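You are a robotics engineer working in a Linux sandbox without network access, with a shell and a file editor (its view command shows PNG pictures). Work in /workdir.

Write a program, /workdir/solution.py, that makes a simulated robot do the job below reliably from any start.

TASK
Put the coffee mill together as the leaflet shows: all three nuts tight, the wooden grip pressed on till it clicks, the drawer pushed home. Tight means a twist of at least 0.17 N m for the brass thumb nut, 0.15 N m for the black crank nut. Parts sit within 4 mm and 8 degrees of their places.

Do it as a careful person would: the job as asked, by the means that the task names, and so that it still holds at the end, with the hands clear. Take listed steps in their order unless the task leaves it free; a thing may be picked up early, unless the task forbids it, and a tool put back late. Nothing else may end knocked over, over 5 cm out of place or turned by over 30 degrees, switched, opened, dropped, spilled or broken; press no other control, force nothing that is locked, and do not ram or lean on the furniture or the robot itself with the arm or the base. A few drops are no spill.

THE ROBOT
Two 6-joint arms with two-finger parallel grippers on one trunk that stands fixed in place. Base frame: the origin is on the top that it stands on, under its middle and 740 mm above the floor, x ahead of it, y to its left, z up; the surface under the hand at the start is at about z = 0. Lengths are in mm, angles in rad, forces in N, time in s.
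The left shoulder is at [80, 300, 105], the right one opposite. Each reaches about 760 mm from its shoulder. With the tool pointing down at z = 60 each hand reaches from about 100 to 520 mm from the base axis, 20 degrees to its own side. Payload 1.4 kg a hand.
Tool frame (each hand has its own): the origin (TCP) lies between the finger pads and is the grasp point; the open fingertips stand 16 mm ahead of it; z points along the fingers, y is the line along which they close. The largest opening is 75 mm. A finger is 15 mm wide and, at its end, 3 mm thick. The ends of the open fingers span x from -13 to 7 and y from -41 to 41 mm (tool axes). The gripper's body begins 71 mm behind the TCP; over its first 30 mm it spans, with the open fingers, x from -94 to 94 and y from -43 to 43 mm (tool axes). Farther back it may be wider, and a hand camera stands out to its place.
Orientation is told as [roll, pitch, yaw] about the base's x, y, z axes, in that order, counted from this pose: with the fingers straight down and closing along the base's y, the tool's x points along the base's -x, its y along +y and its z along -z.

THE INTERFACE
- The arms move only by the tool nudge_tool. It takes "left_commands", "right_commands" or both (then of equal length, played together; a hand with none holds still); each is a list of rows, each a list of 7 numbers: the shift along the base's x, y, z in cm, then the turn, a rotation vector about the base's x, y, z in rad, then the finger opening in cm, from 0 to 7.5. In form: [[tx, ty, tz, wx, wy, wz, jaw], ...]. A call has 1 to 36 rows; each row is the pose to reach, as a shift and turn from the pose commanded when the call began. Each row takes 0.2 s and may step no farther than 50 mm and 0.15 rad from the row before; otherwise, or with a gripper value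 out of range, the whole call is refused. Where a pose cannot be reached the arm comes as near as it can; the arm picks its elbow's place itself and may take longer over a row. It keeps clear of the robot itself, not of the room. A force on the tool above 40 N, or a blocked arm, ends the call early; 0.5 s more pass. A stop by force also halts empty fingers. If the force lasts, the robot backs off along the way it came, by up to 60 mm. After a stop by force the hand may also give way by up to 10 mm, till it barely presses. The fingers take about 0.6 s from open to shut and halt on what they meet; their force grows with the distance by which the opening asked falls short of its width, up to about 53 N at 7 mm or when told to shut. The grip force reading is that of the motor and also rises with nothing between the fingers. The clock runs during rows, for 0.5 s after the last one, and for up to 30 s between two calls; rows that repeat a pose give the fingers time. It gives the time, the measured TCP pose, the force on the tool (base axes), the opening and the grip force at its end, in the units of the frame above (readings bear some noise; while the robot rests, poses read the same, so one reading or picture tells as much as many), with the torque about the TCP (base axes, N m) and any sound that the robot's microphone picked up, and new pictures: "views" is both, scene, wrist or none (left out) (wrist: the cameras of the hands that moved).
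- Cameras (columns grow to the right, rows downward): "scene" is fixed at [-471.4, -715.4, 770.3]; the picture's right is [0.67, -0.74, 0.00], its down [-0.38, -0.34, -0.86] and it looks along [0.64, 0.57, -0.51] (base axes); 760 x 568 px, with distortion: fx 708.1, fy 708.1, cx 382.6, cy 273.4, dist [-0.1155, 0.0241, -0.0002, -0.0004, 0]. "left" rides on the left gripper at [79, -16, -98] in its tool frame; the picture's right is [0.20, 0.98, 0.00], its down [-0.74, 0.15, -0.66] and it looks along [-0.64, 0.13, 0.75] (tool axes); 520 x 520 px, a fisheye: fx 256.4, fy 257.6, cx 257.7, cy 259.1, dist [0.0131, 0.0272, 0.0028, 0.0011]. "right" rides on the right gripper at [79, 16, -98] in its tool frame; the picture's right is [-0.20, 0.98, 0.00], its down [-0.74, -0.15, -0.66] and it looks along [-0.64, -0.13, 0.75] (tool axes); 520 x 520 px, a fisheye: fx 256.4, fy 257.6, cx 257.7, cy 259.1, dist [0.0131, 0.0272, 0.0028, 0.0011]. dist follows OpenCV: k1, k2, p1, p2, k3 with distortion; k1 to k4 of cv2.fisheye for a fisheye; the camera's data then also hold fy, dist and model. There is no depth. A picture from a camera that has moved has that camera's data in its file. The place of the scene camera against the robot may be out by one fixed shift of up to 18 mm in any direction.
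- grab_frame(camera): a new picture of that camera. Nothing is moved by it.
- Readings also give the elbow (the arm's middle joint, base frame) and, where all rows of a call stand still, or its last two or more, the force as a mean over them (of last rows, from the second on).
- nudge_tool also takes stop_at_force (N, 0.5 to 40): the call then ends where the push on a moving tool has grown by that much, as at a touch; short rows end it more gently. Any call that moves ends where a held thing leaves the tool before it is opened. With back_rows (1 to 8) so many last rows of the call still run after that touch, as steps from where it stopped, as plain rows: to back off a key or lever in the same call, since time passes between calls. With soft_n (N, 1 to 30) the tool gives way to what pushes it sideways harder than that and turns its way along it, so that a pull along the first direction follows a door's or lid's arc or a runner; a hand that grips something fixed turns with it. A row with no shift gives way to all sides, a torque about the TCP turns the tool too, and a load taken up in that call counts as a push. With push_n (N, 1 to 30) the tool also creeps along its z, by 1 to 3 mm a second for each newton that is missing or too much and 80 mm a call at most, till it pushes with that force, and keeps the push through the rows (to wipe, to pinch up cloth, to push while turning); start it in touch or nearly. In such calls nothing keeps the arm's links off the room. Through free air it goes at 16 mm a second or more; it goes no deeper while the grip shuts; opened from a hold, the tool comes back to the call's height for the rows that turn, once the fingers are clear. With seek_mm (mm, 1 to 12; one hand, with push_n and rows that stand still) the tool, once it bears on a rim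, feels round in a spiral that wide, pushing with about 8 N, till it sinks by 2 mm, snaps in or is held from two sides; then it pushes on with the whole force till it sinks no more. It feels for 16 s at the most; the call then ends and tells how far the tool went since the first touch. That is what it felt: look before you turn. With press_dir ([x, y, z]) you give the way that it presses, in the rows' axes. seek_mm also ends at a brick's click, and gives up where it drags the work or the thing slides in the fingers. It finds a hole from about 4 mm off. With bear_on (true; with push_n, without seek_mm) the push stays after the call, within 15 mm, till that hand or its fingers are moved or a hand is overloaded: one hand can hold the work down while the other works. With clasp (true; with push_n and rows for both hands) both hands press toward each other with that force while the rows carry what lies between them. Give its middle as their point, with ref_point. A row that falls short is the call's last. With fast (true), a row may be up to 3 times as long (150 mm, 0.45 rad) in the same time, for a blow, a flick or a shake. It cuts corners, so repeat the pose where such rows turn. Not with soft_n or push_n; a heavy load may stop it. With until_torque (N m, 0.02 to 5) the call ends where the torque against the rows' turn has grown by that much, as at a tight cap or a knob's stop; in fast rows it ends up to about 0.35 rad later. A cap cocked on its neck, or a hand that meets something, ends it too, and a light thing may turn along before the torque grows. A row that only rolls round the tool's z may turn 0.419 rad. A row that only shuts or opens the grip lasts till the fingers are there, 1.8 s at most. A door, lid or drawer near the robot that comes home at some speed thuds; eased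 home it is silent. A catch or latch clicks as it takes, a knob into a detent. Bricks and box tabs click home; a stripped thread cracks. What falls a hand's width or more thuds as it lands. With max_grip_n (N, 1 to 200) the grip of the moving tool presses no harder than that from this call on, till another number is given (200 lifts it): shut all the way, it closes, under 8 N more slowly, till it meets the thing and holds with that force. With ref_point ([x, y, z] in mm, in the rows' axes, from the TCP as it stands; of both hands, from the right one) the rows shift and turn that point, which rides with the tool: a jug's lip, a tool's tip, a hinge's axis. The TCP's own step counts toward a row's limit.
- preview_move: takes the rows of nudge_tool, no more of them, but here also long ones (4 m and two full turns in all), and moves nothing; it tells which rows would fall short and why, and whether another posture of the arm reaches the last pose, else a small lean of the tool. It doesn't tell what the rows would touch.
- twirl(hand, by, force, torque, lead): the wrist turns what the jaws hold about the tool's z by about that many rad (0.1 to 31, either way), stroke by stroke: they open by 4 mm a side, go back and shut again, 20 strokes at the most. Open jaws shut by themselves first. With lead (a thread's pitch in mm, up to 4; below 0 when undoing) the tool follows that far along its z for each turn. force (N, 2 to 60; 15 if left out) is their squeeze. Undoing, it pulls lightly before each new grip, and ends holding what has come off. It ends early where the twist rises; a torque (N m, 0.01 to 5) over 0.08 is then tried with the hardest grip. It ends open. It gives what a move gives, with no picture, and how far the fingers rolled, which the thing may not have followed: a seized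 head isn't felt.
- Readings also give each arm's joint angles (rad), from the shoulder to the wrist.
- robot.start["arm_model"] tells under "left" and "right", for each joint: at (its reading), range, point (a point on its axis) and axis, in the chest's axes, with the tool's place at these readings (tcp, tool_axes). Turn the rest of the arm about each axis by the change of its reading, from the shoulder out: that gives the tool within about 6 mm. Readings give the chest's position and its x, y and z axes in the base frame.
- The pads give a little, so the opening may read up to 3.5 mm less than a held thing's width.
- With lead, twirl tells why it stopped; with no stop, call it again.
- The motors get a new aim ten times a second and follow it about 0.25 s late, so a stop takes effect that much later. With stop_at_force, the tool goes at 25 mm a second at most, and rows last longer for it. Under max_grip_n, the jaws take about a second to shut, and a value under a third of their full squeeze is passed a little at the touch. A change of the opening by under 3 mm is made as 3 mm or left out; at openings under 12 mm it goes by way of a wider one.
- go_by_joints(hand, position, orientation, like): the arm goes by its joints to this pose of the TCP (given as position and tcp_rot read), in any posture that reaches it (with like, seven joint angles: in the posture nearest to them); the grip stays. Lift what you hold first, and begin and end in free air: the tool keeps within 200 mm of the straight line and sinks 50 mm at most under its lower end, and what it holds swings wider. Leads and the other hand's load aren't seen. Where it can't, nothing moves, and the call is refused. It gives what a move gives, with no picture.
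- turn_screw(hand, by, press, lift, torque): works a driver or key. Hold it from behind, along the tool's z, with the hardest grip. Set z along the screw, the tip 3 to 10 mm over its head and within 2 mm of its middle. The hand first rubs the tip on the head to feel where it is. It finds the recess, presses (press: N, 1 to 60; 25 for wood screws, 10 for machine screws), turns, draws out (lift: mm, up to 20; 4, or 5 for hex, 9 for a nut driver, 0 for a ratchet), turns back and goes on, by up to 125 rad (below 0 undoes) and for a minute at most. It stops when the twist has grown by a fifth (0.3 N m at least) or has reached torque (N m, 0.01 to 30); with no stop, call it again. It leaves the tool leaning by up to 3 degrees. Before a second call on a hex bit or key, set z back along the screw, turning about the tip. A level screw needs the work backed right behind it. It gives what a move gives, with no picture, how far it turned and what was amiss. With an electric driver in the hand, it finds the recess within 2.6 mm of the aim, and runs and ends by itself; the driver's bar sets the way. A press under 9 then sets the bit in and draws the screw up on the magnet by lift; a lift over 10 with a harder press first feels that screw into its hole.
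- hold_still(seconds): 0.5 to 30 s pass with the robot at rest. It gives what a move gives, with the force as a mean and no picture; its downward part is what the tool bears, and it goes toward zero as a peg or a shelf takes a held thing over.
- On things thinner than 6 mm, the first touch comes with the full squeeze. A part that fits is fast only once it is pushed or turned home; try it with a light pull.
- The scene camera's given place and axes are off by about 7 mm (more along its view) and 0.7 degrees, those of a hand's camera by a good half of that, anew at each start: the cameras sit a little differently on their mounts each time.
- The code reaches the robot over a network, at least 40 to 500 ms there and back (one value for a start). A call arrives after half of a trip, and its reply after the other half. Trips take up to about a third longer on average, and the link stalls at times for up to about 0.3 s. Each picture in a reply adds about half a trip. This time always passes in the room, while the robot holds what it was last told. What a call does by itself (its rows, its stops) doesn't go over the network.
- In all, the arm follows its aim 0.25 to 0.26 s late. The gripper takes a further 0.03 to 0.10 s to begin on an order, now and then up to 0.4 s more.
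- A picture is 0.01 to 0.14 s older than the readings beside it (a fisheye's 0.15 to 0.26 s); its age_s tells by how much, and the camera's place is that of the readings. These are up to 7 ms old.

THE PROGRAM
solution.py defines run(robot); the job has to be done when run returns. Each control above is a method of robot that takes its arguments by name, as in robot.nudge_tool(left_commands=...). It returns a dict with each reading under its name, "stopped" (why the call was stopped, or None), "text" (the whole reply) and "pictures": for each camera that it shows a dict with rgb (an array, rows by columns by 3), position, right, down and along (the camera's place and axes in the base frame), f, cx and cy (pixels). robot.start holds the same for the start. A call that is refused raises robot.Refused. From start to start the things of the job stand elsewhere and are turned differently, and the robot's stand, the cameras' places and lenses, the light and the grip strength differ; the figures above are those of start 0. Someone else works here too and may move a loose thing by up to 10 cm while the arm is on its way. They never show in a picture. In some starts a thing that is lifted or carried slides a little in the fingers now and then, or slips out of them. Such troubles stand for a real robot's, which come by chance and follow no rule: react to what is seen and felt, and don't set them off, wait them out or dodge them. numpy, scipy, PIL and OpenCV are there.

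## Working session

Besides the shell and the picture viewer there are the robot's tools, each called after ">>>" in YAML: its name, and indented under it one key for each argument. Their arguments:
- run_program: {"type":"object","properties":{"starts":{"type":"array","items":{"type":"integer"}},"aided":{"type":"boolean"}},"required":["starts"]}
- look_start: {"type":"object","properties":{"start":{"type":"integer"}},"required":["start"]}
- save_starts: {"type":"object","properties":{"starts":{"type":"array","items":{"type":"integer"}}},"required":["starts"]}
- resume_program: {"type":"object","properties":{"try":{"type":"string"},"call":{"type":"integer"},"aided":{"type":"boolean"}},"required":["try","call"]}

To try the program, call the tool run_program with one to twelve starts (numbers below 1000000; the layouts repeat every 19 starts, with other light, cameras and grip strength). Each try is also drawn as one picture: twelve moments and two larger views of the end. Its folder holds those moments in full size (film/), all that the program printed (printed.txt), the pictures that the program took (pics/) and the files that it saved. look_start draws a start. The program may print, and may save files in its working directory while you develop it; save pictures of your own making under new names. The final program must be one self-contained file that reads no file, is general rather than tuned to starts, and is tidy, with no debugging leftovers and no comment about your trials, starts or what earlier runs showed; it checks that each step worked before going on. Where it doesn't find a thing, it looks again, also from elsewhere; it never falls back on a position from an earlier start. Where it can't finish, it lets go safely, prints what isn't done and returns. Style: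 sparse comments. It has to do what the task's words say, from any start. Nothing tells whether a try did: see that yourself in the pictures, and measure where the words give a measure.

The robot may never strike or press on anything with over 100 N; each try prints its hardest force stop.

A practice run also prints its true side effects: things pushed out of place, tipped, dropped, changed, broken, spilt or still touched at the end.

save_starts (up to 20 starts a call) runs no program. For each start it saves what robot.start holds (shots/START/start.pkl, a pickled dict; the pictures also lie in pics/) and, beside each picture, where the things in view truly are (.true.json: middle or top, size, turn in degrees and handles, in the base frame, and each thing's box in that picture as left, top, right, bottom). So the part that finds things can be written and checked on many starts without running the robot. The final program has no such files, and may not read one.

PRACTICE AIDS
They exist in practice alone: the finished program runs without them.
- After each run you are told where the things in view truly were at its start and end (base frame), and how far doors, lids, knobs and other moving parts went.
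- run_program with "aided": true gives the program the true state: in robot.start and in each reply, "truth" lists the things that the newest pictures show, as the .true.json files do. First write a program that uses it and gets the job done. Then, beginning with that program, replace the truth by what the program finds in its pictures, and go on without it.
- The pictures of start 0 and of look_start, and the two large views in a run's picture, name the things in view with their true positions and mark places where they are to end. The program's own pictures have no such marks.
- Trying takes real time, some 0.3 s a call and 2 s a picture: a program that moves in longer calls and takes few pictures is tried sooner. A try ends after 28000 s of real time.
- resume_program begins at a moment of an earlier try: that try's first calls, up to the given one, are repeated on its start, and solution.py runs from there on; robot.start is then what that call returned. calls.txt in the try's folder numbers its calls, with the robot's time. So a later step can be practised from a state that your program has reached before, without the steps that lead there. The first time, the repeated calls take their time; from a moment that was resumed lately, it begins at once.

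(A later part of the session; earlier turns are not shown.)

```bash
cd /workdir/dev && cat survey.py handle.py
```

```text
# Heading from the shoulder, distance, height, tilt, lean and roll of the right hand; the left one mirrors them.
SURVEY = [(0, 290, 200, 14, 0, 0), (-12, 170, 195, 12, 0, 0), (15, 210, 195, 10, -6, -75), (22, 330, 195, 18, -8, -60),
          (38, 400, 190, 24, 0, 0), (48, 330, 205, 38, 12, 20), (58, 240, 200, 12, 0, 0), (45, 260, 195, 10, 8, 70),
          (12, 300, 195, 14, 10, 65)]
UNKNOWN = [block(-300, 900, -900, 900, -50, 0), block(100, 420, -200, 520, 0, 125), block(480, 900, -300, 420, 0, 270)]
HAND_PLAY = vec(2, 2, 1.5, 0.007, 0.007, 0.007)
MILL_PLAY = vec(3, 3, 0.02)
HELD_PLAY = vec(1.5, 0.4, 1.0, 0.015, 0.08, 0.02)
PIVOTS = dict(spindle=(0, 0, 0), crank=(0, 0, 6))
CRANK_PLAY = vec(0.5, 0.5, 0.3, 0.025, 0.025, 0.04)
Sight = namedtuple('Sight', 'view score')
LOOSE = 'hopper drawer cover dish spindle ring crank washer nut1 nut2 cap bush grip'.split()


def survey_pose(side, heading, distance, height, tilt, lean, roll):
    s = 1 if side == 'right' else -1
    heading, tilt, lean, roll = np.radians([s * heading, tilt, s * lean, s * roll])
    return pose(rz(heading) @ ry(-tilt) @ rx(lean) @ DOWN @ rz(-roll),
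                shoulder(side) * [1, 1, 0] + rz(heading) @ vec(distance, 0, height))


def parked(side):
    return vec(0.75 if side == 'left' else -0.75, -0.25, 1.55, 1.2, 0, 0)


def middle(name, T):
    return apply(T, SHAPES[kind(name)].middle)


def tilt_of(T):
    return np.arccos(np.clip(T[2, 2], -1, 1))


def tidy(name, T):
    """A round thing's pose with its y axis level."""
    if LOOKS[kind(name)][2]:
        return T
    return pose(rz(np.arctan2(T[1, 2], T[0, 2])) @ ry(tilt_of(T)), T[:3, 3])


def slipped(arm, view):
    """The grasp that fits the picture best, among those that a slide in the fingers may have led to."""
    shape, down, found = SHAPES[kind(arm.held)], -arm.tool[2, :3], []
    for slide in (0, 4, -4, 8, 13):
        for turn in np.array([0, -1, 1, -2, 2]) * min(5 / shape.radius, 0.22):
            part = moved(inv(arm.grasp), np.r_[slide * down, 0, turn, 0], vec(0, 0, 6))
            f = fit([(view, shape)], lambda x: [inv(arm.mount) @ moved(part, x, vec(0, 0, 6))], HELD_PLAY, reaches=(5, 3, 2))
            found.append((f.score[0] - 0.1 * bool(slide or turn), part if found else None, f.x))
    _, part, x = max(found, key=lambda f: f[0])
    #D note('slipped', sorted([round(f[0], 2) for f in found])[-3:], found[0][0], part is not None and change(inv(arm.grasp), moved(part, x, vec(0, 0, 6))))
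    return arm.grasp if part is None else inv(moved(part, x, vec(0, 0, 6)))


def crank_turn(view, world):
    """How well the view shows the crank on the mill, and how far it is turned from where it is thought to be."""
    crank, shape = world.things['crank'], SHAPES['crank']

    def tried(angle):
        T = moved(crank, vec(0, 0, 0, 0, 0, angle))
        f = fit([(view, shape)], lambda x: [inv(view.C) @ moved(T, x)], [0.7, 0.7, 0.7, 0.04, 0.04, 0.06], reaches=(6, 3, 2))
        return (f.score[0] - 0.2) * f.seen[0] ** 0.5, angle + f.x[5]

    found = [tried(angle) for angle in np.arange(0, 2 * np.pi, 0.1)]
    #D note('crank turn', max(found), sorted(f for f in found if abs(wrap(f[1] - max(found)[1])) > .2)[-1])
    return max(found)


class Lookout:
    """Both arms, and what their cameras find."""

    def __init__(self, robot):
        self.robot, self.readings = robot, dict(robot.start)
        self.arms = [Arm(robot, side, self.readings) for side in ('right', 'left')]
        self.world = None

    def other(self, arm):
        return self.arms[arm is self.arms[0]]

    def scene(self, *without):
        return self.world.fixed() + self.world.bulk(*without) if self.world else UNKNOWN

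    def obstacles(self, arm, *without):
        other = self.other(arm)
        return Obstacles(self.scene(arm.held, *without) + other.bulk(other.q, other.gap))

    def airspace(self, arm):
        """The obstacles for travel, which keeps above low things wherever they may have been put."""
        return Obstacles(self.obstacles(arm).items + [block(-400, 1000, -900, 900, -60, 28)])

    def park(self, arm):
        if np.abs(arm.q - parked(arm.side)).max() > 0.1:
            arm.travel(parked(arm.side), self.airspace(arm))

    def use(self, arm):
        self.park(self.other(arm))
        return arm

    def nearest(self, point):
        return min(self.arms, key=lambda arm: np.linalg.norm(point - shoulder(arm.side)))

    def sweep(self, arm):
        self.use(arm)
        views = []
        for k, place in enumerate(SURVEY):
            arm.jaw = (75, 50, 30)[k % 3]
            q = arm.solve(survey_pose(arm.side, *place))
            if margin(q) > 0 and arm.route(q, self.obstacles(arm)):
                arm.travel(q, self.obstacles(arm), look=True)
                views.append(arm.snap())
        return views

    def survey(self):
        first = [arm.view() for arm in self.arms]
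        for arm in self.arms:
            arm.play([vec(-10, 0, 12, 0, 0, 0), vec(-20, 0, 40, 0, -0.12, 0), vec(-30, 0, 70, 0, -0.24, 0)])
        views = []
        for arm, view in zip(self.arms, first):
            seen = [view] + self.sweep(arm)
            fit_mount(arm, seen[:7])
            views += map(arm.prepare, seen)
        marks = [(SHAPES['board'], T) for T in rough_calibration(views, self.arms)]
        world = World(calibrate(views, self.arms, marks, (8, 5, 3, 2))[0])
        mills = search('body', views, world, *world.region())
        if not mills:
            raise Trouble('the mill was not found')
        marks = [(SHAPES['board'], T) for T in world.boards] + [(SHAPES['body'], mills[0].pose)]
        *boards, mill = calibrate(views, self.arms, marks, (10, 8, 5, 3, 2, 2))[0]
        world = World(boards)
        world.put_mill(face_studs(flat(*mill[:2, 3], heading_of(mill)), best_views(views, middle('body', mill), 14)))
        for view in views:
            view.screens = [(SHAPES['body'], inv(view.C) @ world.things['body'])]
        world.things['leaflet'] = find_leaflet(views, world).pose
        for name in LOOSE:
            found = search(kind(name), views, world, *world.region(), hints=[world.cup] * (name == 'spindle'))
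            #D note(name, found and (found[0].edge, middle(name, found[0].pose), np.degrees(tilt_of(found[0].pose))))
            if found and found[0].edge > 0.33:
                world.things[name] = tidy(name, found[0].pose)
        self.world = world
        self.face_drawer(views)

    def face_drawer(self, views):
        """Settles on which of its two possible sides the mill has the drawer's opening."""
        ways = [self.world.things['body'] @ pose(rz(turn)) for turn in (0, np.pi)]
        for attempt in range(5):
            votes = [(shows_opening(T, view), k) for k, T in enumerate(ways) for view in views]
            votes = [k if seen else 1 - k for seen, k in votes if seen is not None]
            if votes:
                return self.world.put_mill(ways[int(np.mean(votes) > 0.5)])
            T = min(ways, key=lambda T: -T[0, 1])
            point = apply(T, (0, -75, 22))
            arm = self.nearest(point) if attempt % 2 == 0 else self.other(self.nearest(point))
            views = [self.look_at(arm, point, views[-1:], lambda eye: 12 * max(0.55 - facing(T, eye), 0))]
        raise Trouble("the drawer's opening was not found")

    def look_at(self, arm, point, before=(), rate=lambda eye: 0, far=165):
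        """A picture of a point, from a place unlike those of the views before."""
        def cost(option):
            alike = [unit(option[2] - point) @ unit(view.C[:3, 3] - point) for view in before]
            return option[0] + rate(option[2]) + 12 * max([a - 0.8 for a in alike] + [0])

        obstacles = self.airspace(self.use(arm))
        for _, q, _ in sorted(look_poses(arm, point, obstacles, far), key=cost)[:6]:
            arm.jaw = arm.jaw if arm.held else 75
            if arm.route(q, obstacles):
                arm.travel(q, obstacles, look=True)
                return self.observe(arm).view
        raise Trouble(f'the {arm.side} hand cannot look there')

    def observe(self, arm, boards=True, slip=0.5, search=False, **free):
        """Takes a picture and fits to it the hand's place, the mill's, the held part's, and those of the free things.

        Each free thing comes with how far it may have moved."""
        world, before = self.world, arm.drift
        arm.drift = np.eye(4)
        view, tool, other = arm.picture(), arm.tool, self.other(arm)
        view.screens = [(FINGER, inv(view.C) @ other.tool @ np.diag([1, s, 1, 1]) @ pose(p=(0, other.gap / 2, 0))) for s in (1, -1)]
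        if search:
            arm.grasp = slipped(arm, view)
        if 'crank' in world.fitted:
            world.turn_crank(0, 0.5)
            free = {'crank': CRANK_PLAY, **free}
        free = {name: np.diag(play) if play.ndim == 1 else play for name, play in free.items()}
        mill, part, hand = world.things['body'], inv(arm.grasp), tool[:3, 3]
        seats = {name: seat for name, seat in dict(world.fitted, body=np.eye(4)).items() if world.shows(name)}
        loose = {name: world.things[name] for name in free if name not in seats}
        marks = [*zip(('board1', 'board2'), world.boards), ('cup', shifted(world.cup, -BOARD * UP))] * boards
        names = [*seats, *loose, *(name for name, _ in marks), *[arm.held] * bool(arm.held)]
        slots = {name: slice(16 + 6 * k, 22 + 6 * k) for k, name in enumerate(free)}

        def own(name, T, x):
            pivot = PIVOTS.get(name, SHAPES[kind(name)].middle)
            return moved(T, free[name] @ x[slots[name]], apply(T, pivot)) if name in free else T

        def state(x):
            base = moved(mill, (*x[6:8], 0, 0, 0, x[8]))
            things = {name: own(name, T, x) for name, T in [*((name, base @ seat) for name, seat in seats.items()), *loose.items()]}
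            if 'grip' in seats:
                things['grip'] = own('grip', things['crank'] @ inv(seats['crank']) @ seats['grip'], x)
            return moved(np.eye(4), x, hand), things, moved(part, x[9:15], vec(0, 0, 6))

        def poses(x):
            drift, things, in_hand = state(x)
            inward, held = inv(drift @ view.C), inv(arm.mount) @ in_hand
            held[:3, 3] *= 1 + x[15]
            return [inward @ T for T in [*things.values(), *(T for _, T in marks)]] + [held] * bool(arm.held)

        size = 0.25 / SHAPES[kind(arm.held)].radius if arm.held else 1
        prior = np.r_[HAND_PLAY, MILL_PLAY * (0.01 if other.held else 1), HELD_PLAY * slip, size, np.ones(6 * len(free))]
        start = np.r_[change(tool, before @ tool) * 0.7, np.zeros(len(prior) - 6)]
        found = fit([(view, SHAPES[kind(name)]) for name in names], poses, prior, start, (9, 6, 4, 2, 2))
        arm.drift, things, in_hand = state(found.x)
        arm.grasp, view.C = inv(in_hand), arm.drift @ view.C
        world.update(things)
        view.screens = [(SHAPES['body'], inv(view.C) @ world.things['body']), (SHAPES['cup'], inv(view.C) @ shifted(world.cup, -BOARD * UP))]
        score = {name: value if seen > 15 else None for name, value, seen in zip(names, found.score, found.seen)}
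        #D note('obs', found.x[:6], 'mill', found.x[6:9], *([arm.held, found.x[9:15], found.x[15] * 100] if arm.held else []), *[(n, free[n] @ found.x[k]) for n, k in slots.items()], ' '.join('%s:%d' % (n[:3], v * 100) for n, v in score.items() if v is not None))
        #D last = arm.held or (list(free) or [0])[-1]
        #D last and show(view, {**{n: world.things[n] for n in [*seats, *loose] if n != last}, last: arm.part if arm.held else world.things[last]}, 'obs')
        return Sight(view, score)

    def watch(self, arm, poses, point):
        """Has the other hand look at a point from the side, clear of the arm at these poses. Returns whether it can."""
        helper, own = self.other(arm), unit(point - apply(poses[-1], arm.mount[:3, 3]))
        space = self.airspace(helper)
        obstacles = Obstacles(space.items + [item for T in poses for item in arm.bulk(arm.solve(T), arm.gap + 10)])

        def cost(option):
            ray = unit(point - option[2])
            return option[0] + 8 * (own @ ray) ** 2 + 6 * ray[2] ** 2

        helper.jaw = 75
        for _, q, _ in sorted(look_poses(helper, point, obstacles, 175, (20, 35, 50, 65), (10, 25, 39)), key=cost)[:5]:
            if helper.route(q, space):
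                helper.travel(q, space, look=True)
                #D note('watch', helper.side, apply(helper.tool, helper.mount[:3, 3]) - point, own)
                return True
        return False

    def cross_check(self, arm):
        """Has the other hand's camera measure the held part along the line of sight of the camera that rides with it."""
        name, part, across = arm.held, arm.part, arm.tool[:3, 1]
        ray = unit(part[:3, 3] - apply(arm.tool, arm.mount[:3, 3]))
        axes = np.c_[ray, across, np.cross(ray, across)]
        self.world.things[name] = part
        play = np.kron(np.eye(2), axes) * [2.5, 0.3, 0.4, 0.006, 0.03, 0.006]
        score = self.observe(self.other(arm), False, **{name: play}).score[name]
        part = self.world.things.pop(name)
        if (score or 0) > 0.22:
            arm.grasp = inv(part) @ arm.tool

    def locate(self, name, arm=None):
        """Looks for a loose thing where it was, then round about, then all over the table."""
        world, views = self.world, []
        T = world.things.get(name)
        if T is not None:
            centre = middle(name, T)
            arm = arm or self.nearest(centre)
            for reach in (45, 130, 130):
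                views.append(self.look_at(arm, centre, views))
                found = search(kind(name), views, world.without(name), centre - reach, centre + reach, [T], 5)
                #D note('locate', name, [(round(f.edge, 2), round(f.merit, 1), int(np.degrees(tilt_of(f.pose)))) for f in found[:4]])
                #D found and show(views[-1], {name: found[0].pose}, 'locate')
                if found and found[0].edge > 0.37:
                    world.things[name] = tidy(name, found[0].pose)
                    return world.things[name]
        world.things.pop(name, None)
        for arm in self.arms:
            views += map(arm.prepare, self.sweep(arm))
        found = search(kind(name), views, world, *world.region())
        if not found or found[0].edge < 0.33:
            raise Trouble(f'the {LABELS[kind(name)]} was not found')
        world.things[name] = tidy(name, found[0].pose)
        return world.things[name]
SIDE_TILT = dict(cap=96)


class Handler(Lookout):
    """Takes things up, stands them up and passes them from one hand to the other by way of the table."""

    def go(self, arm, T, **free):
        arm.travel(arm.solve(T), self.airspace(arm), look=True)
        return self.observe(arm, search=bool(arm.held), **free)

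    def pick(self, name, plan):
        arm, world, width, sort = self.use(plan.arm), self.world, plan.grasp.width, kind(name)
        was = world.things[name]
        leeway = {name: world.leeway(sort, was) * 0.5}
        arm.jaw = min(width + 36, 75)
        if (self.go(arm, backed(plan.pick, 40), **leeway).score[name] or 0) < 0.27:
            raise Trouble(f'the {LABELS[sort]} is no longer where it was seen')
        T = shifted(plan.pick, middle(name, world.things[name]) - middle(name, was))
        if LOOKS[sort][2]:
            T = world.things[name] @ inv(was) @ plan.pick
        arm.jaw = opened(width)
        arm.line(backed(T, 18))
        if arm.slide(T, 4, stop_at_force=14) and apart(arm.tool, T)[0] > 5:
            raise Trouble(f'the fingers met something on their way to the {LABELS[sort]}')
        arm.settle(T, 2.0, 2)
        arm.set_jaw(0, 40, look=True)
        #D note('gripped', name, arm.gap, width, change(T, arm.tool))
        if not width - 4.5 < arm.gap < width + 2.5:
            raise Trouble(f'the {LABELS[sort]} was missed')
        self.observe(arm, **leeway)
        part = min(spun(sort, world.things.pop(name), np.eye(4), 2), key=lambda U: apart(U @ plan.grasp.pose, arm.tool)[1])
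        grasp = inv(part) @ arm.tool
        arm.hold(name, grasp @ pose(p=(0, apply(inv(grasp), plan.grasp.pose[:3, 3])[1], 0)))
        #D note('in hand', change(inv(plan.grasp.pose), inv(arm.grasp)), apply(inv(arm.tool) @ part, plan.grasp.pose[:3, 3])[1])
        arm.line(shifted(arm.tool, UP * 45), 8)
        return arm

    def put_down(self, arm, T, spot):
        name = arm.held
        self.go(arm, shifted(T, 45 * UP))
        T = set_on(kind(name), T, arm.grasp, spot)
        arm.line(shifted(T, 8 * UP), 8)
        arm.slide(shifted(T, -2 * UP), 2, stop_at_force=6)
        #D note('put down', name, change(T, arm.tool), np.degrees(tilt_of(arm.part)))
        if arm.tool[2, 3] > T[2, 3] + 9:
            raise Trouble(f'something lies where the {LABELS[kind(name)]} was to be put down')
        self.world.things[name] = tidy(name, arm.part)
        arm.release(5)
        arm.line(shifted(arm.tool, 45 * UP), 8)

    def spots(self, name, near):
        """Level, open places on the boards and between them, the best first."""
        world, radius = self.world, SHAPES[kind(name)].radius
        grid = columns((150, world.boards[0][1, 3] - 90), (430, world.boards[1][1, 3] + 90), 15).reshape(-1, 3)
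        grid[:, 2] = world.support(grid)
        around = grid[:, None] + (radius + 14) * np.array([rz(a)[:, 0] for a in np.arange(8) * np.pi / 4])
        grid = grid[np.ptp(world.support(around), axis=1) == 0]
        room = Obstacles(self.scene(name)).distances(grid + 12 * UP, slice(3, None)).min(0) - radius
        tall = Obstacles(world.bulk(name)).distances(grid + 70 * UP).min(0)
        cost = np.linalg.norm(grid - near, axis=1) / 200 + (55 / np.maximum(room, 1)) ** 2 + (90 / np.maximum(tall, 1)) ** 2
        found = []
        for k in np.argsort(cost):
            if room[k] > 18 and all(np.linalg.norm(grid[k] - spot) > 55 for spot in found):
                found.append(grid[k])
        return found[:14]

    def plan_shift(self, name, start, rest, spot, arms=None, choices=None):
        """A carry that leaves the part on the spot, resting at a tilt (degrees)."""
        sort, obstacles = kind(name), Obstacles(self.scene(name))

        def off(T, grasp):
            return abs(np.degrees(tilt_of(T @ inv(grasp.pose))) - rest)

        def ends(grasp):
            level = grasp.tilt - np.sign(grasp.tilt) * rest
            tilts = {np.sign(level) * max(abs(level) - lean, 0) for lean in ((0, 7, 14) if abs(level) > 30 else (0,))}
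            return [set_on(sort, pose(hand_frame(yaw, np.radians(tilt))), grasp.pose, spot)
                    for tilt in tilts if -52 < tilt < 56 for yaw in np.arange(18) * np.pi / 9]

        def cost(arm, T, grasp):
            place = place_cost(arm, T, grasp.width, obstacles, 45 * UP)
            return place and place + (off(T, grasp) / 12) ** 2

        choices = choices or grasps(sort, range(-175, 180, 5), (8, 11))
        return plan_carry(arms or self.arms, sort, start, choices, ends, cost, obstacles)

    def shift(self, name, ending):
        """Carries a part one stage nearer to standing where the ending's hand can take it."""
        sort, start, obstacles = kind(name), self.world.things[name], Obstacles(self.scene(name))
        tilt, spots = np.degrees(tilt_of(start)), self.spots(name, middle(name, start))
        side = SIDE_TILT.get(sort, 90)

        def handy(spot):
            stands = [flat(*spot[:2], yaw, spot[2]) for yaw in np.radians(np.arange(0, LOOKS[sort][2] or 1, 45))]
            return any(best_pick(ending.arm, sort, T, ending.grasp, obstacles)[0] for T in stands)

        good = [spot for spot in spots if handy(spot)]
        tries = [(side, spots[:5])] if tilt > 125 else [(0, good[:4]), (0, spots[:3] if tilt > 30 else [])]
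        tries.append((tilt, [spot for spot in self.spots(name, vec(280, start[1, 3] / 2, 0))
                             if np.linalg.norm(spot - middle(name, start)) > 35][:5]))
        for rest, places in tries:
            for spot in places:
                plan = self.plan_shift(name, start, rest, spot)
                if plan:
                    #D note('shift', name, tilt, '->', rest, plan.arm.side, spot, plan.grasp.tilt, plan.cost, np.degrees(np.arccos(-plan.pick[2, 2])), np.degrees(np.arccos(-plan.place[2, 2])), np.degrees(tilt_of(plan.place @ inv(plan.grasp.pose))))
                    return self.put_down(self.pick(name, plan), plan.place, spot)
        raise Trouble(f'the {LABELS[sort]} lies where it cannot be taken')

    def fetch(self, name, planner):
        """Takes a part up as planner(start) plans, once it lies so that there is such a plan."""
        for _ in range(7):
            plan = planner(self.locate(name))
            if plan:
                #D note('plan', name, plan.arm.side, plan.cost, np.degrees(np.arccos(-plan.pick[2, 2])), np.degrees(np.arccos(-plan.place[2, 2])), plan.grasp.pose[:3, 3])
                self.pick(name, plan)
                return plan
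            ending = planner(None)
            if ending is None:
                raise Trouble(f'no hand can bring the {LABELS[kind(name)]} to its place')
            self.shift(name, ending)
        raise Trouble(f'the {LABELS[kind(name)]} could not be stood up')

    def lay_aside(self, arm):
        """Puts down whatever the hand holds."""
        name, tilt = arm.held, np.degrees(tilt_of(pose(arm.grasp[:3, :3] @ DOWN)))
        sort, obstacles = kind(name), Obstacles(self.scene())
        for spot in self.spots(name, arm.tool[:3, 3] * [1, 1, 0]):
            upright = [set_on(sort, pose(rz(yaw)) @ arm.grasp, arm.grasp, spot) for yaw in np.arange(18) * np.pi / 9]
            plain = [set_on(sort, pose(hand_frame(yaw, lean)), arm.grasp, spot) for yaw in np.arange(18) * np.pi / 9 for lean in (0.2, 0.6)]
            for ends in (upright, plain)[:1 + (tilt > 35)]:
                _, T = cheapest(ends, lambda T: place_cost(arm, T, arm.gap, obstacles, 45 * UP))
                if T is not None:
                    return self.put_down(arm, T, spot)
        raise Trouble(f'there is no place to put the {LABELS[sort]} down')
```

```bash
cd /workdir/dev && cat calib.py find.py
```

```text
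def fit_mount(arm, views):
    """Finds the camera's place on the hand from the outlines of the fingers."""
    mirror = np.diag([1.0, -1, 1, 1])
    fingers = [M @ pose(p=(0, view.gap / 2, 0)) for view in views for M in (np.eye(4), mirror)]
    found = fit([(view, FINGER) for view in views for _ in range(2)], lambda x: [inv(moved(arm.mount, x)) @ U for U in fingers],
                [3, 2, 3, 0.007, 0.007, 0.007], reaches=(14, 10, 7, 5, 3, 2, 2))
    arm.mount = moved(arm.mount, found.x)
    return found


def is_table(view):
    red, blue, _ = view.colour.transpose(2, 0, 1)
    return view.valid & (np.abs(red) < 0.11) & (np.abs(blue) < 0.12)


def is_board(view):
    red, blue, light = view.colour.transpose(2, 0, 1)
    return view.valid & (np.abs(red - 0.34) < 0.09) & (np.abs(blue + 0.1) < 0.11) & (light > -0.25)


def flat(x, y, yaw, z=0.0):
    return pose(rz(yaw), (x, y, z))


def rough_boards(views):
    """The two boards' places (x, y, yaw) by colour alone."""
    cell = 5.0
    grid = np.stack(np.meshgrid(np.arange(-40, 620, cell), np.arange(-600, 700, cell), [BOARD], indexing='ij'), -1)[:, :, 0]
    votes, count = np.zeros((2, *grid.shape[:2]), np.float32)
    for view in views:
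        uv = view.pixels(grid)
        weight = view.sees(uv) * (300 / np.linalg.norm(grid - view.C[:3, 3], axis=2)) ** 3
        wood, table = (sample(mask.astype(np.float32), uv) for mask in (is_board(view), is_table(view)))
        votes += weight * (wood - table)
        count += weight
    votes /= count + 0.3
    around = np.stack(np.meshgrid(*[np.arange(-32, 33) * cell] * 2, indexing='ij'), -1)
    boards = []
    for _ in range(2):
        best = []
        for yaw in np.arange(-np.pi, 0, 0.06):
            inside = (np.abs(around @ rz(yaw)[:2, :2]) < [120, 100]).all(-1).astype(np.float32)
            score = cv2.filter2D(votes, -1, inside / inside.sum(), borderType=cv2.BORDER_CONSTANT)
            best.append((score.max(), *grid.reshape(-1, 3)[score.argmax(), :2], yaw))
        score, *place = max(best)
        if score < 0.15:
            raise Trouble('the two boards were not found')
        votes[(np.abs(apply(inv(flat(*place)), grid)[..., :2]) < [130, 110]).all(-1)] = -1
        boards.append(place)
    return np.array(boards)


def cameras(views, arms, x):
    n = len(CALIBRATION_SPREAD)
    theta = {arm: x[k * n:(k + 1) * n] for k, arm in enumerate(arms)}
    return [real_pose(view.arm.side, view.q, theta[view.arm]) @ view.arm.mount for view in views]


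def adopt(views, arms, x):
    for arm, theta in zip(arms, np.split(x[:len(arms) * len(CALIBRATION_SPREAD)], len(arms))):
        arm.theta = theta
    for view, C in zip(views, cameras(views, arms, x)):
        view.C = C


def rough_calibration(views, arms):
    """Brings the borders between wood and table, as all views see them, onto two rectangles."""
    boards, rays, square = rough_boards(views), [], np.ones((5, 5), np.uint8)
    for view in views:
        wood, table = (cv2.morphologyEx(m.astype(np.uint8), cv2.MORPH_OPEN, square) for m in (is_board(view), is_table(view)))
        uv = np.argwhere(cv2.dilate(wood, square) & cv2.dilate(table, square))[::12, ::-1]
        rays.append(view.lens.rays(uv[np.linalg.norm(view.on_plane(uv, 4) - view.C[:3, 3], axis=1) < 520]))

    def misses(x):
        rims = [flat(*place) for place in boards + x[-6:].reshape(2, 3)]
        found = []
        for C, ray in zip(cameras(views, arms, x), rays):
            d = ray @ C[:3, :3].T
            far = (5 - C[2, 3]) / d[:, 2]
            off = np.array([(np.abs(apply(inv(T), C[:3, 3] + d * far[:, None])[:, :2]) - [120, 100]).max(1) for T in rims])
            found.append(off.min(0) * 300 / far)
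        return np.concatenate(found)

    spread_ = np.r_[np.tile(CALIBRATION_SPREAD, len(arms)), [30, 30, 0.15] * 2]
    x = np.zeros(len(spread_))
    for width in np.geomspace(30, 3, 12):
        r = misses(x)
        J = np.array([misses(x + 1e-4 * e) - r for e in np.diag(spread_)]).T / 1e-4
        w = 0.05 / (width ** 2 * (1 + (r / width) ** 2) ** 2)
        x -= spread_ * np.linalg.solve(J.T @ (J * w[:, None]) + np.eye(len(x)), J.T @ (w * r) + x / spread_)
    adopt(views, arms, x)
    return [flat(*place) for place in boards + x[-6:].reshape(2, 3)]


def calibrate(views, arms, marks, reaches):
    """Edge fit of both arms' errors and of the landmarks, given as (shape, pose); returns their new poses."""
    def places(x):
        return [moved(T, (dx, dy, 0, 0, 0, yaw)) for (_, T), (dx, dy, yaw) in zip(marks, x[-3 * len(marks):].reshape(-1, 3))]

    def poses(x):
        Ts = places(x)
        return [Ci @ T for Ci in map(inv, cameras(views, arms, x)) for T in Ts]

    prior = np.r_[np.tile(CALIBRATION_SPREAD, len(arms)), [15, 15, 0.1] * len(marks)]
    start = np.r_[np.concatenate([arm.theta for arm in arms]), [0] * 3 * len(marks)]
    found = fit([(view, shape) for view in views for shape, _ in marks], poses, prior * 0.4, start, reaches)
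    adopt(views, arms, found.x)
    return places(found.x), found
# Colour against the table's as (light, red, blue): the mean, then the lower triangle of its spread.
MATERIALS = dict(
    table=(-0.06, 0.00, 0.00, 0.25, 0.000, 0.030, 0.003, 0.010, 0.020),
    board=(0.27, 0.325, -0.08, 0.19, -0.014, 0.020, 0.024, -0.014, 0.025),
    beech=(-0.27, 0.44, -0.22, 0.30, -0.037, 0.036, 0.058, -0.058, 0.056),
    maple=(0.09, 0.41, -0.23, 0.20, -0.014, 0.020, 0.035, -0.020, 0.028),
    walnut=(-0.50, 0.53, -0.11, 0.27, -0.021, 0.040, 0.062, -0.047, 0.041),
    copper=(-0.85, 0.82, -0.58, 0.46, -0.153, 0.093, 0.141, -0.059, 0.139),
    brass=(-0.13, 0.43, -0.74, 0.36, -0.075, 0.041, 0.230, -0.115, 0.114),
    black=(-0.80, 0.22, 0.15, 0.28, -0.005, 0.028, 0.012, -0.017, 0.032),
    steel=(-0.30, 0.26, 0.04, 0.33, -0.028, 0.045, 0.061, -0.070, 0.039),
    white=(0.36, 0.22, 0.12, 0.29, -0.011, 0.024, 0.020, -0.015, 0.024))

# Materials, the tilts at which it can rest, and its symmetry about z (degrees).
LOOKS = dict(
    body=(['walnut'], [0], 90), leaflet=(['white'], [0], 360), dish=(['black', 'white'], [0], 0),
    hopper=(['copper'], [0], 180), drawer=(['beech', 'maple', 'walnut'], [0], 360), cover=(['black'], [0, 180], 0),
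    spindle=(['steel', 'black', 'white'], [0], 0), ring=(['steel', 'black', 'white'], [0, 180, 22], 0), crank=(['steel', 'white'], [0], 360),
    nut=(['brass'], [0, 180, 90, 54], 0), washer=(['brass'], [0], 0), cap=(['black'], [0, 180, 96, 60], 0),
    bush=(['white'], [0, 180, 90, 63], 0), grip=(['maple'], [0, 78, 54], 0))

Found = namedtuple('Found', 'pose merit edge colour')


def material_map(view, names):
    if view.materials is None:
        c = view.colour[:368].transpose(2, 0, 1)
        odds = []
        for light, red, blue, a, b, d, e, f, g in MATERIALS.values():
            u = (c[2] - light) / a
            v = (c[0] - red - b * u) / d
            w = (c[1] - blue - e * u - f * v) / g
            odds.append(np.float32(1 / (a * d * g)) / (1 + (u * u + v * v + w * w) / 5) ** 4)
        view.materials = dict(zip(MATERIALS, (odds / (sum(odds) + 0.5)).astype(np.float16)))
    return sum(view.materials[name].astype(np.float32) for name in names)


def share(views, names, P):
    """How much of these materials the views see at the points; what the mill hides is left out."""
    total, weight = np.zeros((2, *P.shape[:-1]))
    for view in views:
        L = apply(inv(view.C), P)
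        uv, far = view.lens.project(L), np.linalg.norm(L, axis=-1)
        w = view.sees(uv, far) * (200 / far) ** 3
        total += w * sample(material_map(view, names), uv)
        weight += w if 'walnut' in names else w * (1 - 0.8 * sample(material_map(view, ['walnut']), uv))
    return total / (weight + 0.02)


@lru_cache(None)
def probes(name):
    """Points within the thing, and points just beside it."""
    shape = SHAPES[name]
    gap = 3 + shape.radius / 20
    P = np.random.default_rng(1).uniform(shape.low - 2 * gap, np.minimum(shape.high, [300, 300, 110]) + 2 * gap, (60000, 3))
    off = Obstacles(BULK[name]).distances(P).min(0)
    within = shape.inside(P) & (P[:, 2] < 110)
    return P[within][:90], P[(off > gap) & (off < 2 * gap)][:130]


def rests(name):
    """The ways it can lie on a level top, its middle above the origin."""
    shape, (_, tilts, period) = SHAPES[name], LOOKS[name]
    for tilt in tilts:
        span = period if tilt in (0, 180) else 360
        for yaw in np.arange(0, max(span, 1), np.clip(420 / shape.radius, 4, 24)):
            R = rz(np.radians(yaw)) @ ry(np.radians(tilt))
            yield (tilt, yaw // 90), pose(R, [*-(R @ shape.middle)[:2], -(shape.corners @ R[2]).min()])


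def best_views(views, point, count):
    near = [(np.linalg.norm(point - v.C[:3, 3]), k) for k, v in enumerate(views)]
    return [views[k] for far, k in sorted(near) if views[k].sees(views[k].pixels(point), far - 10)
            and not any(shape.hides(apply(inv(views[k].C @ U), [point]), inv(U)[:3, 3])[0] for shape, U in views[k].screens)][:count]


def refine(name, T, views, prior, reaches=(5, 3, 2)):
    shape = SHAPES[name]
    about, inward = apply(T, shape.middle), [inv(view.C) for view in views]
    f = fit([(view, shape) for view in views], lambda x: [Ci @ moved(T, x, about) for Ci in inward], prior, reaches=reaches)
    T = moved(T, f.x, about)
    within, beside = (apply(T, P) for P in probes(name))
    colour = share(views, LOOKS[name][0], within).mean() - 0.5 * share(views, LOOKS[name][0], beside).mean()
    edge = (f.score * f.seen).sum() / (f.seen.sum() + 10)
    odd = np.sum((f.x / prior)[2:5] ** 2)
    return Found(T, (edge - 0.2) * np.sqrt(f.seen.sum()) * np.sqrt(max(colour, 0.01)) * np.exp(-odd / 60), edge, colour)


def columns(low, high, step):
    return np.stack(np.meshgrid(np.arange(low[0], high[0], step), np.arange(low[1], high[1], step), [0.0], indexing='ij'), -1)[:, :, 0]


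def hot_spots(name, views, world, low, high, count):
    """Places where the thing's colour fills its footprint but not the surroundings."""
    radius, (within, beside) = SHAPES[name].radius, probes(name)
    cell = max(radius / 14, 4)
    grid = columns(low, high, cell)
    grid[..., 2] = world.support(grid) + within[:, 2].mean()
    colour, heat = share(views, LOOKS[name][0], grid).astype(np.float32), 0
    bins = (np.arange(-int(radius / cell) - 4, int(radius / cell) + 6) - 0.5) * cell
    for _, T in rests(name):
        inner, outer = (np.histogram2d(*apply(T, P)[:, :2].T, bins)[0] for P in (within, beside))
        outer *= inner == 0
        kernel = cv2.GaussianBlur(inner / inner.sum() - outer / outer.sum(), (3, 3), 0.5)
        heat = np.maximum(heat, cv2.filter2D(colour, -1, kernel, borderType=cv2.BORDER_REPLICATE))
    heat *= world.taken(name).distances(grid.reshape(-1, 3)).min(0).reshape(heat.shape) > within[:, :2].std(0).min()
    spots, least = [], 0.2 * heat.max()
    while len(spots) < count and heat.max() > least:
        spots.append(grid.reshape(-1, 3)[heat.argmax()])
        heat[np.linalg.norm((grid - spots[-1])[..., :2], axis=2) < 0.8 * radius] = 0
    return spots


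def guesses_at(name, views, world, centre):
    """Resting poses near a spot, rated by colour: the best of each tilt and heading."""
    shape, (within, beside) = SHAPES[name], probes(name)
    cell = float(np.clip(shape.radius / 14, 2.5, 10))
    play = int(shape.radius * 0.3 / cell + 3)
    half, rise = play + int((1.1 * shape.radius + 7) / cell + 1), max(cell, 4)
    floor = columns(centre - half * cell, centre + (half + 0.5) * cell, cell)
    heights = np.arange(0, min(shape.high[2], 110) + 30, rise)
    volume = share(views, LOOKS[name][0], floor[:, :, None] + heights[:, None] * UP)
    at = np.argwhere(np.ones((2 * play + 1,) * 2)) + half - play
    ground, best = world.support(floor[at[:, 0], at[:, 1]]), {}
    for group, T in rests(name):
        score = 0
        for P, sign in ((apply(T, within), 1), (apply(T, beside), -0.8)):
            P = P[P[:, 2] > 0]
            i = np.clip(at[:, None] + np.rint(P[:, :2] / cell).astype(int), 0, 2 * half)
            k = np.minimum(np.rint((ground[:, None] + P[:, 2]) / rise).astype(int), len(heights) - 1)
            score = score + sign * volume[i[..., 0], i[..., 1], k].mean(1)
        k = score.argmax()
        if score[k] > best.get(group, (-1,))[0]:
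            best[group] = score[k], shifted(T, floor[tuple(at[k])] + ground[k] * UP)
    return sorted(best.values(), key=lambda guess: -guess[0] - 0.25 * (abs(guess[1][2, 2]) > 0.99))


def search(name, views, world, low, high, hints=(), spots=10):
    """The poses between two corners on the table at which the thing may lie, best first."""
    shape, found = SHAPES[name], []

    def tried(T, near):
        close = np.linalg.norm(near[0].C[:3, 3] - T[:3, 3]) < 14 * shape.radius
        reaches = (13, 9, 6, 4, 2) if close and shape.radius > 20 else (9, 6, 4, 2) if close else (6, 4, 2)
        f = refine(name, T, near[:5], world.leeway(name, T), reaches)
        if np.mean(world.taken(name).distances(apply(f.pose, probes(name)[0])).min(0) < -1) > 0.15:
            return 0
        found.append(f)
        return f.edge

    for T in hints:
        near = best_views(views, apply(T, shape.middle), 5)
        if near:
            tried(T, near)
    for centre in hot_spots(name, views, world, low, high, spots):
        near = best_views(views, centre, 8)
        guesses = guesses_at(name, near, world, centre) if near else []
        best = 0
        for k, (score, T) in enumerate(guesses[:16]):
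            if score > 0.1 and (k < 4 or best > 0.25):
                best = max(best, tried(T, near))
        if best > 0.5:
            break
    return sorted(found, key=lambda f: -f.merit)


def find_leaflet(views, world):
    """It stands beyond the boards, where the table's colour gives way to its white."""
    mid, cell = (world.boards[0][:3, 3] + world.boards[1][:3, 3]) / 2, 6.0
    grid = columns(mid + [60, -420, 0], mid + [420, 420, 0], cell)
    votes = (0.5 - share(views, ['table', 'board'], grid)).astype(np.float32)
    around, best = columns([-40 * cell] * 2, [40.5 * cell] * 2, cell), []
    for yaw in np.arange(-2.3, -0.8, 0.04):
        x, y, _ = np.moveaxis(around @ rz(yaw), -1, 0)
        under, about = (np.abs(x) < 210) & (np.abs(y - 20) < 20), (np.abs(x) < 240) & (np.abs(y) < 40)
        score = cv2.filter2D(votes, -1, (2.0 * under - about).astype(np.float32) / about.sum(), borderType=cv2.BORDER_CONSTANT)
        best.append((score.max(), *grid.reshape(-1, 3)[score.argmax(), :2], yaw))
    score, *place = max(best)
    T = flat(*place) @ pose(p=(0, 96.5, 0))
    return refine('leaflet', T, best_views(views, apply(T, (0, -96, 20)), 10), vec(8, 8, 0.5, 0.003, 0.003, 0.04), (8, 5, 3))


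def face_studs(T, views):
    """Of the mill's two ways to stand square, the one whose studs the views show."""
    def rating(U):
        f = fit([(view, SHAPES['body']) for view in views], lambda x: [inv(view.C) @ moved(U, x) for view in views],
                [1, 1, 0.5, 0.003, 0.003, 0.01], reaches=(3, 2))
        return (f.score - 0.3) @ f.seen

    return max((T, T @ pose(rz(np.pi / 2))), key=rating)


def facing(T, eye):
    return unit(apply(inv(T), eye) - [0, -57, 22])[1] * -1


def shows_opening(T, view):
    """Whether the mill's side at -y has the drawer's opening; None if the view cannot tell."""
    middle, sides = ([(x, -57.2, z) for x in xs for z in (15, 19, 23)] for xs in ((-14, -7, 0, 7, 14), (-48, -40, 40, 48)))
    uv = [view.pixels(apply(T, P)) for P in (middle, sides)]
    if facing(T, view.C[:3, 3]) < 0.3 or not all(view.sees(a).all() for a in uv):
        return None
    inner, outer = (np.median(sample(view.colour, a)[:, 0]) for a in uv)
    #D note('opening', inner, outer)
    return None if outer < 0.3 or 0.06 < outer - inner < 0.13 else bool(outer - inner > 0.1)
```

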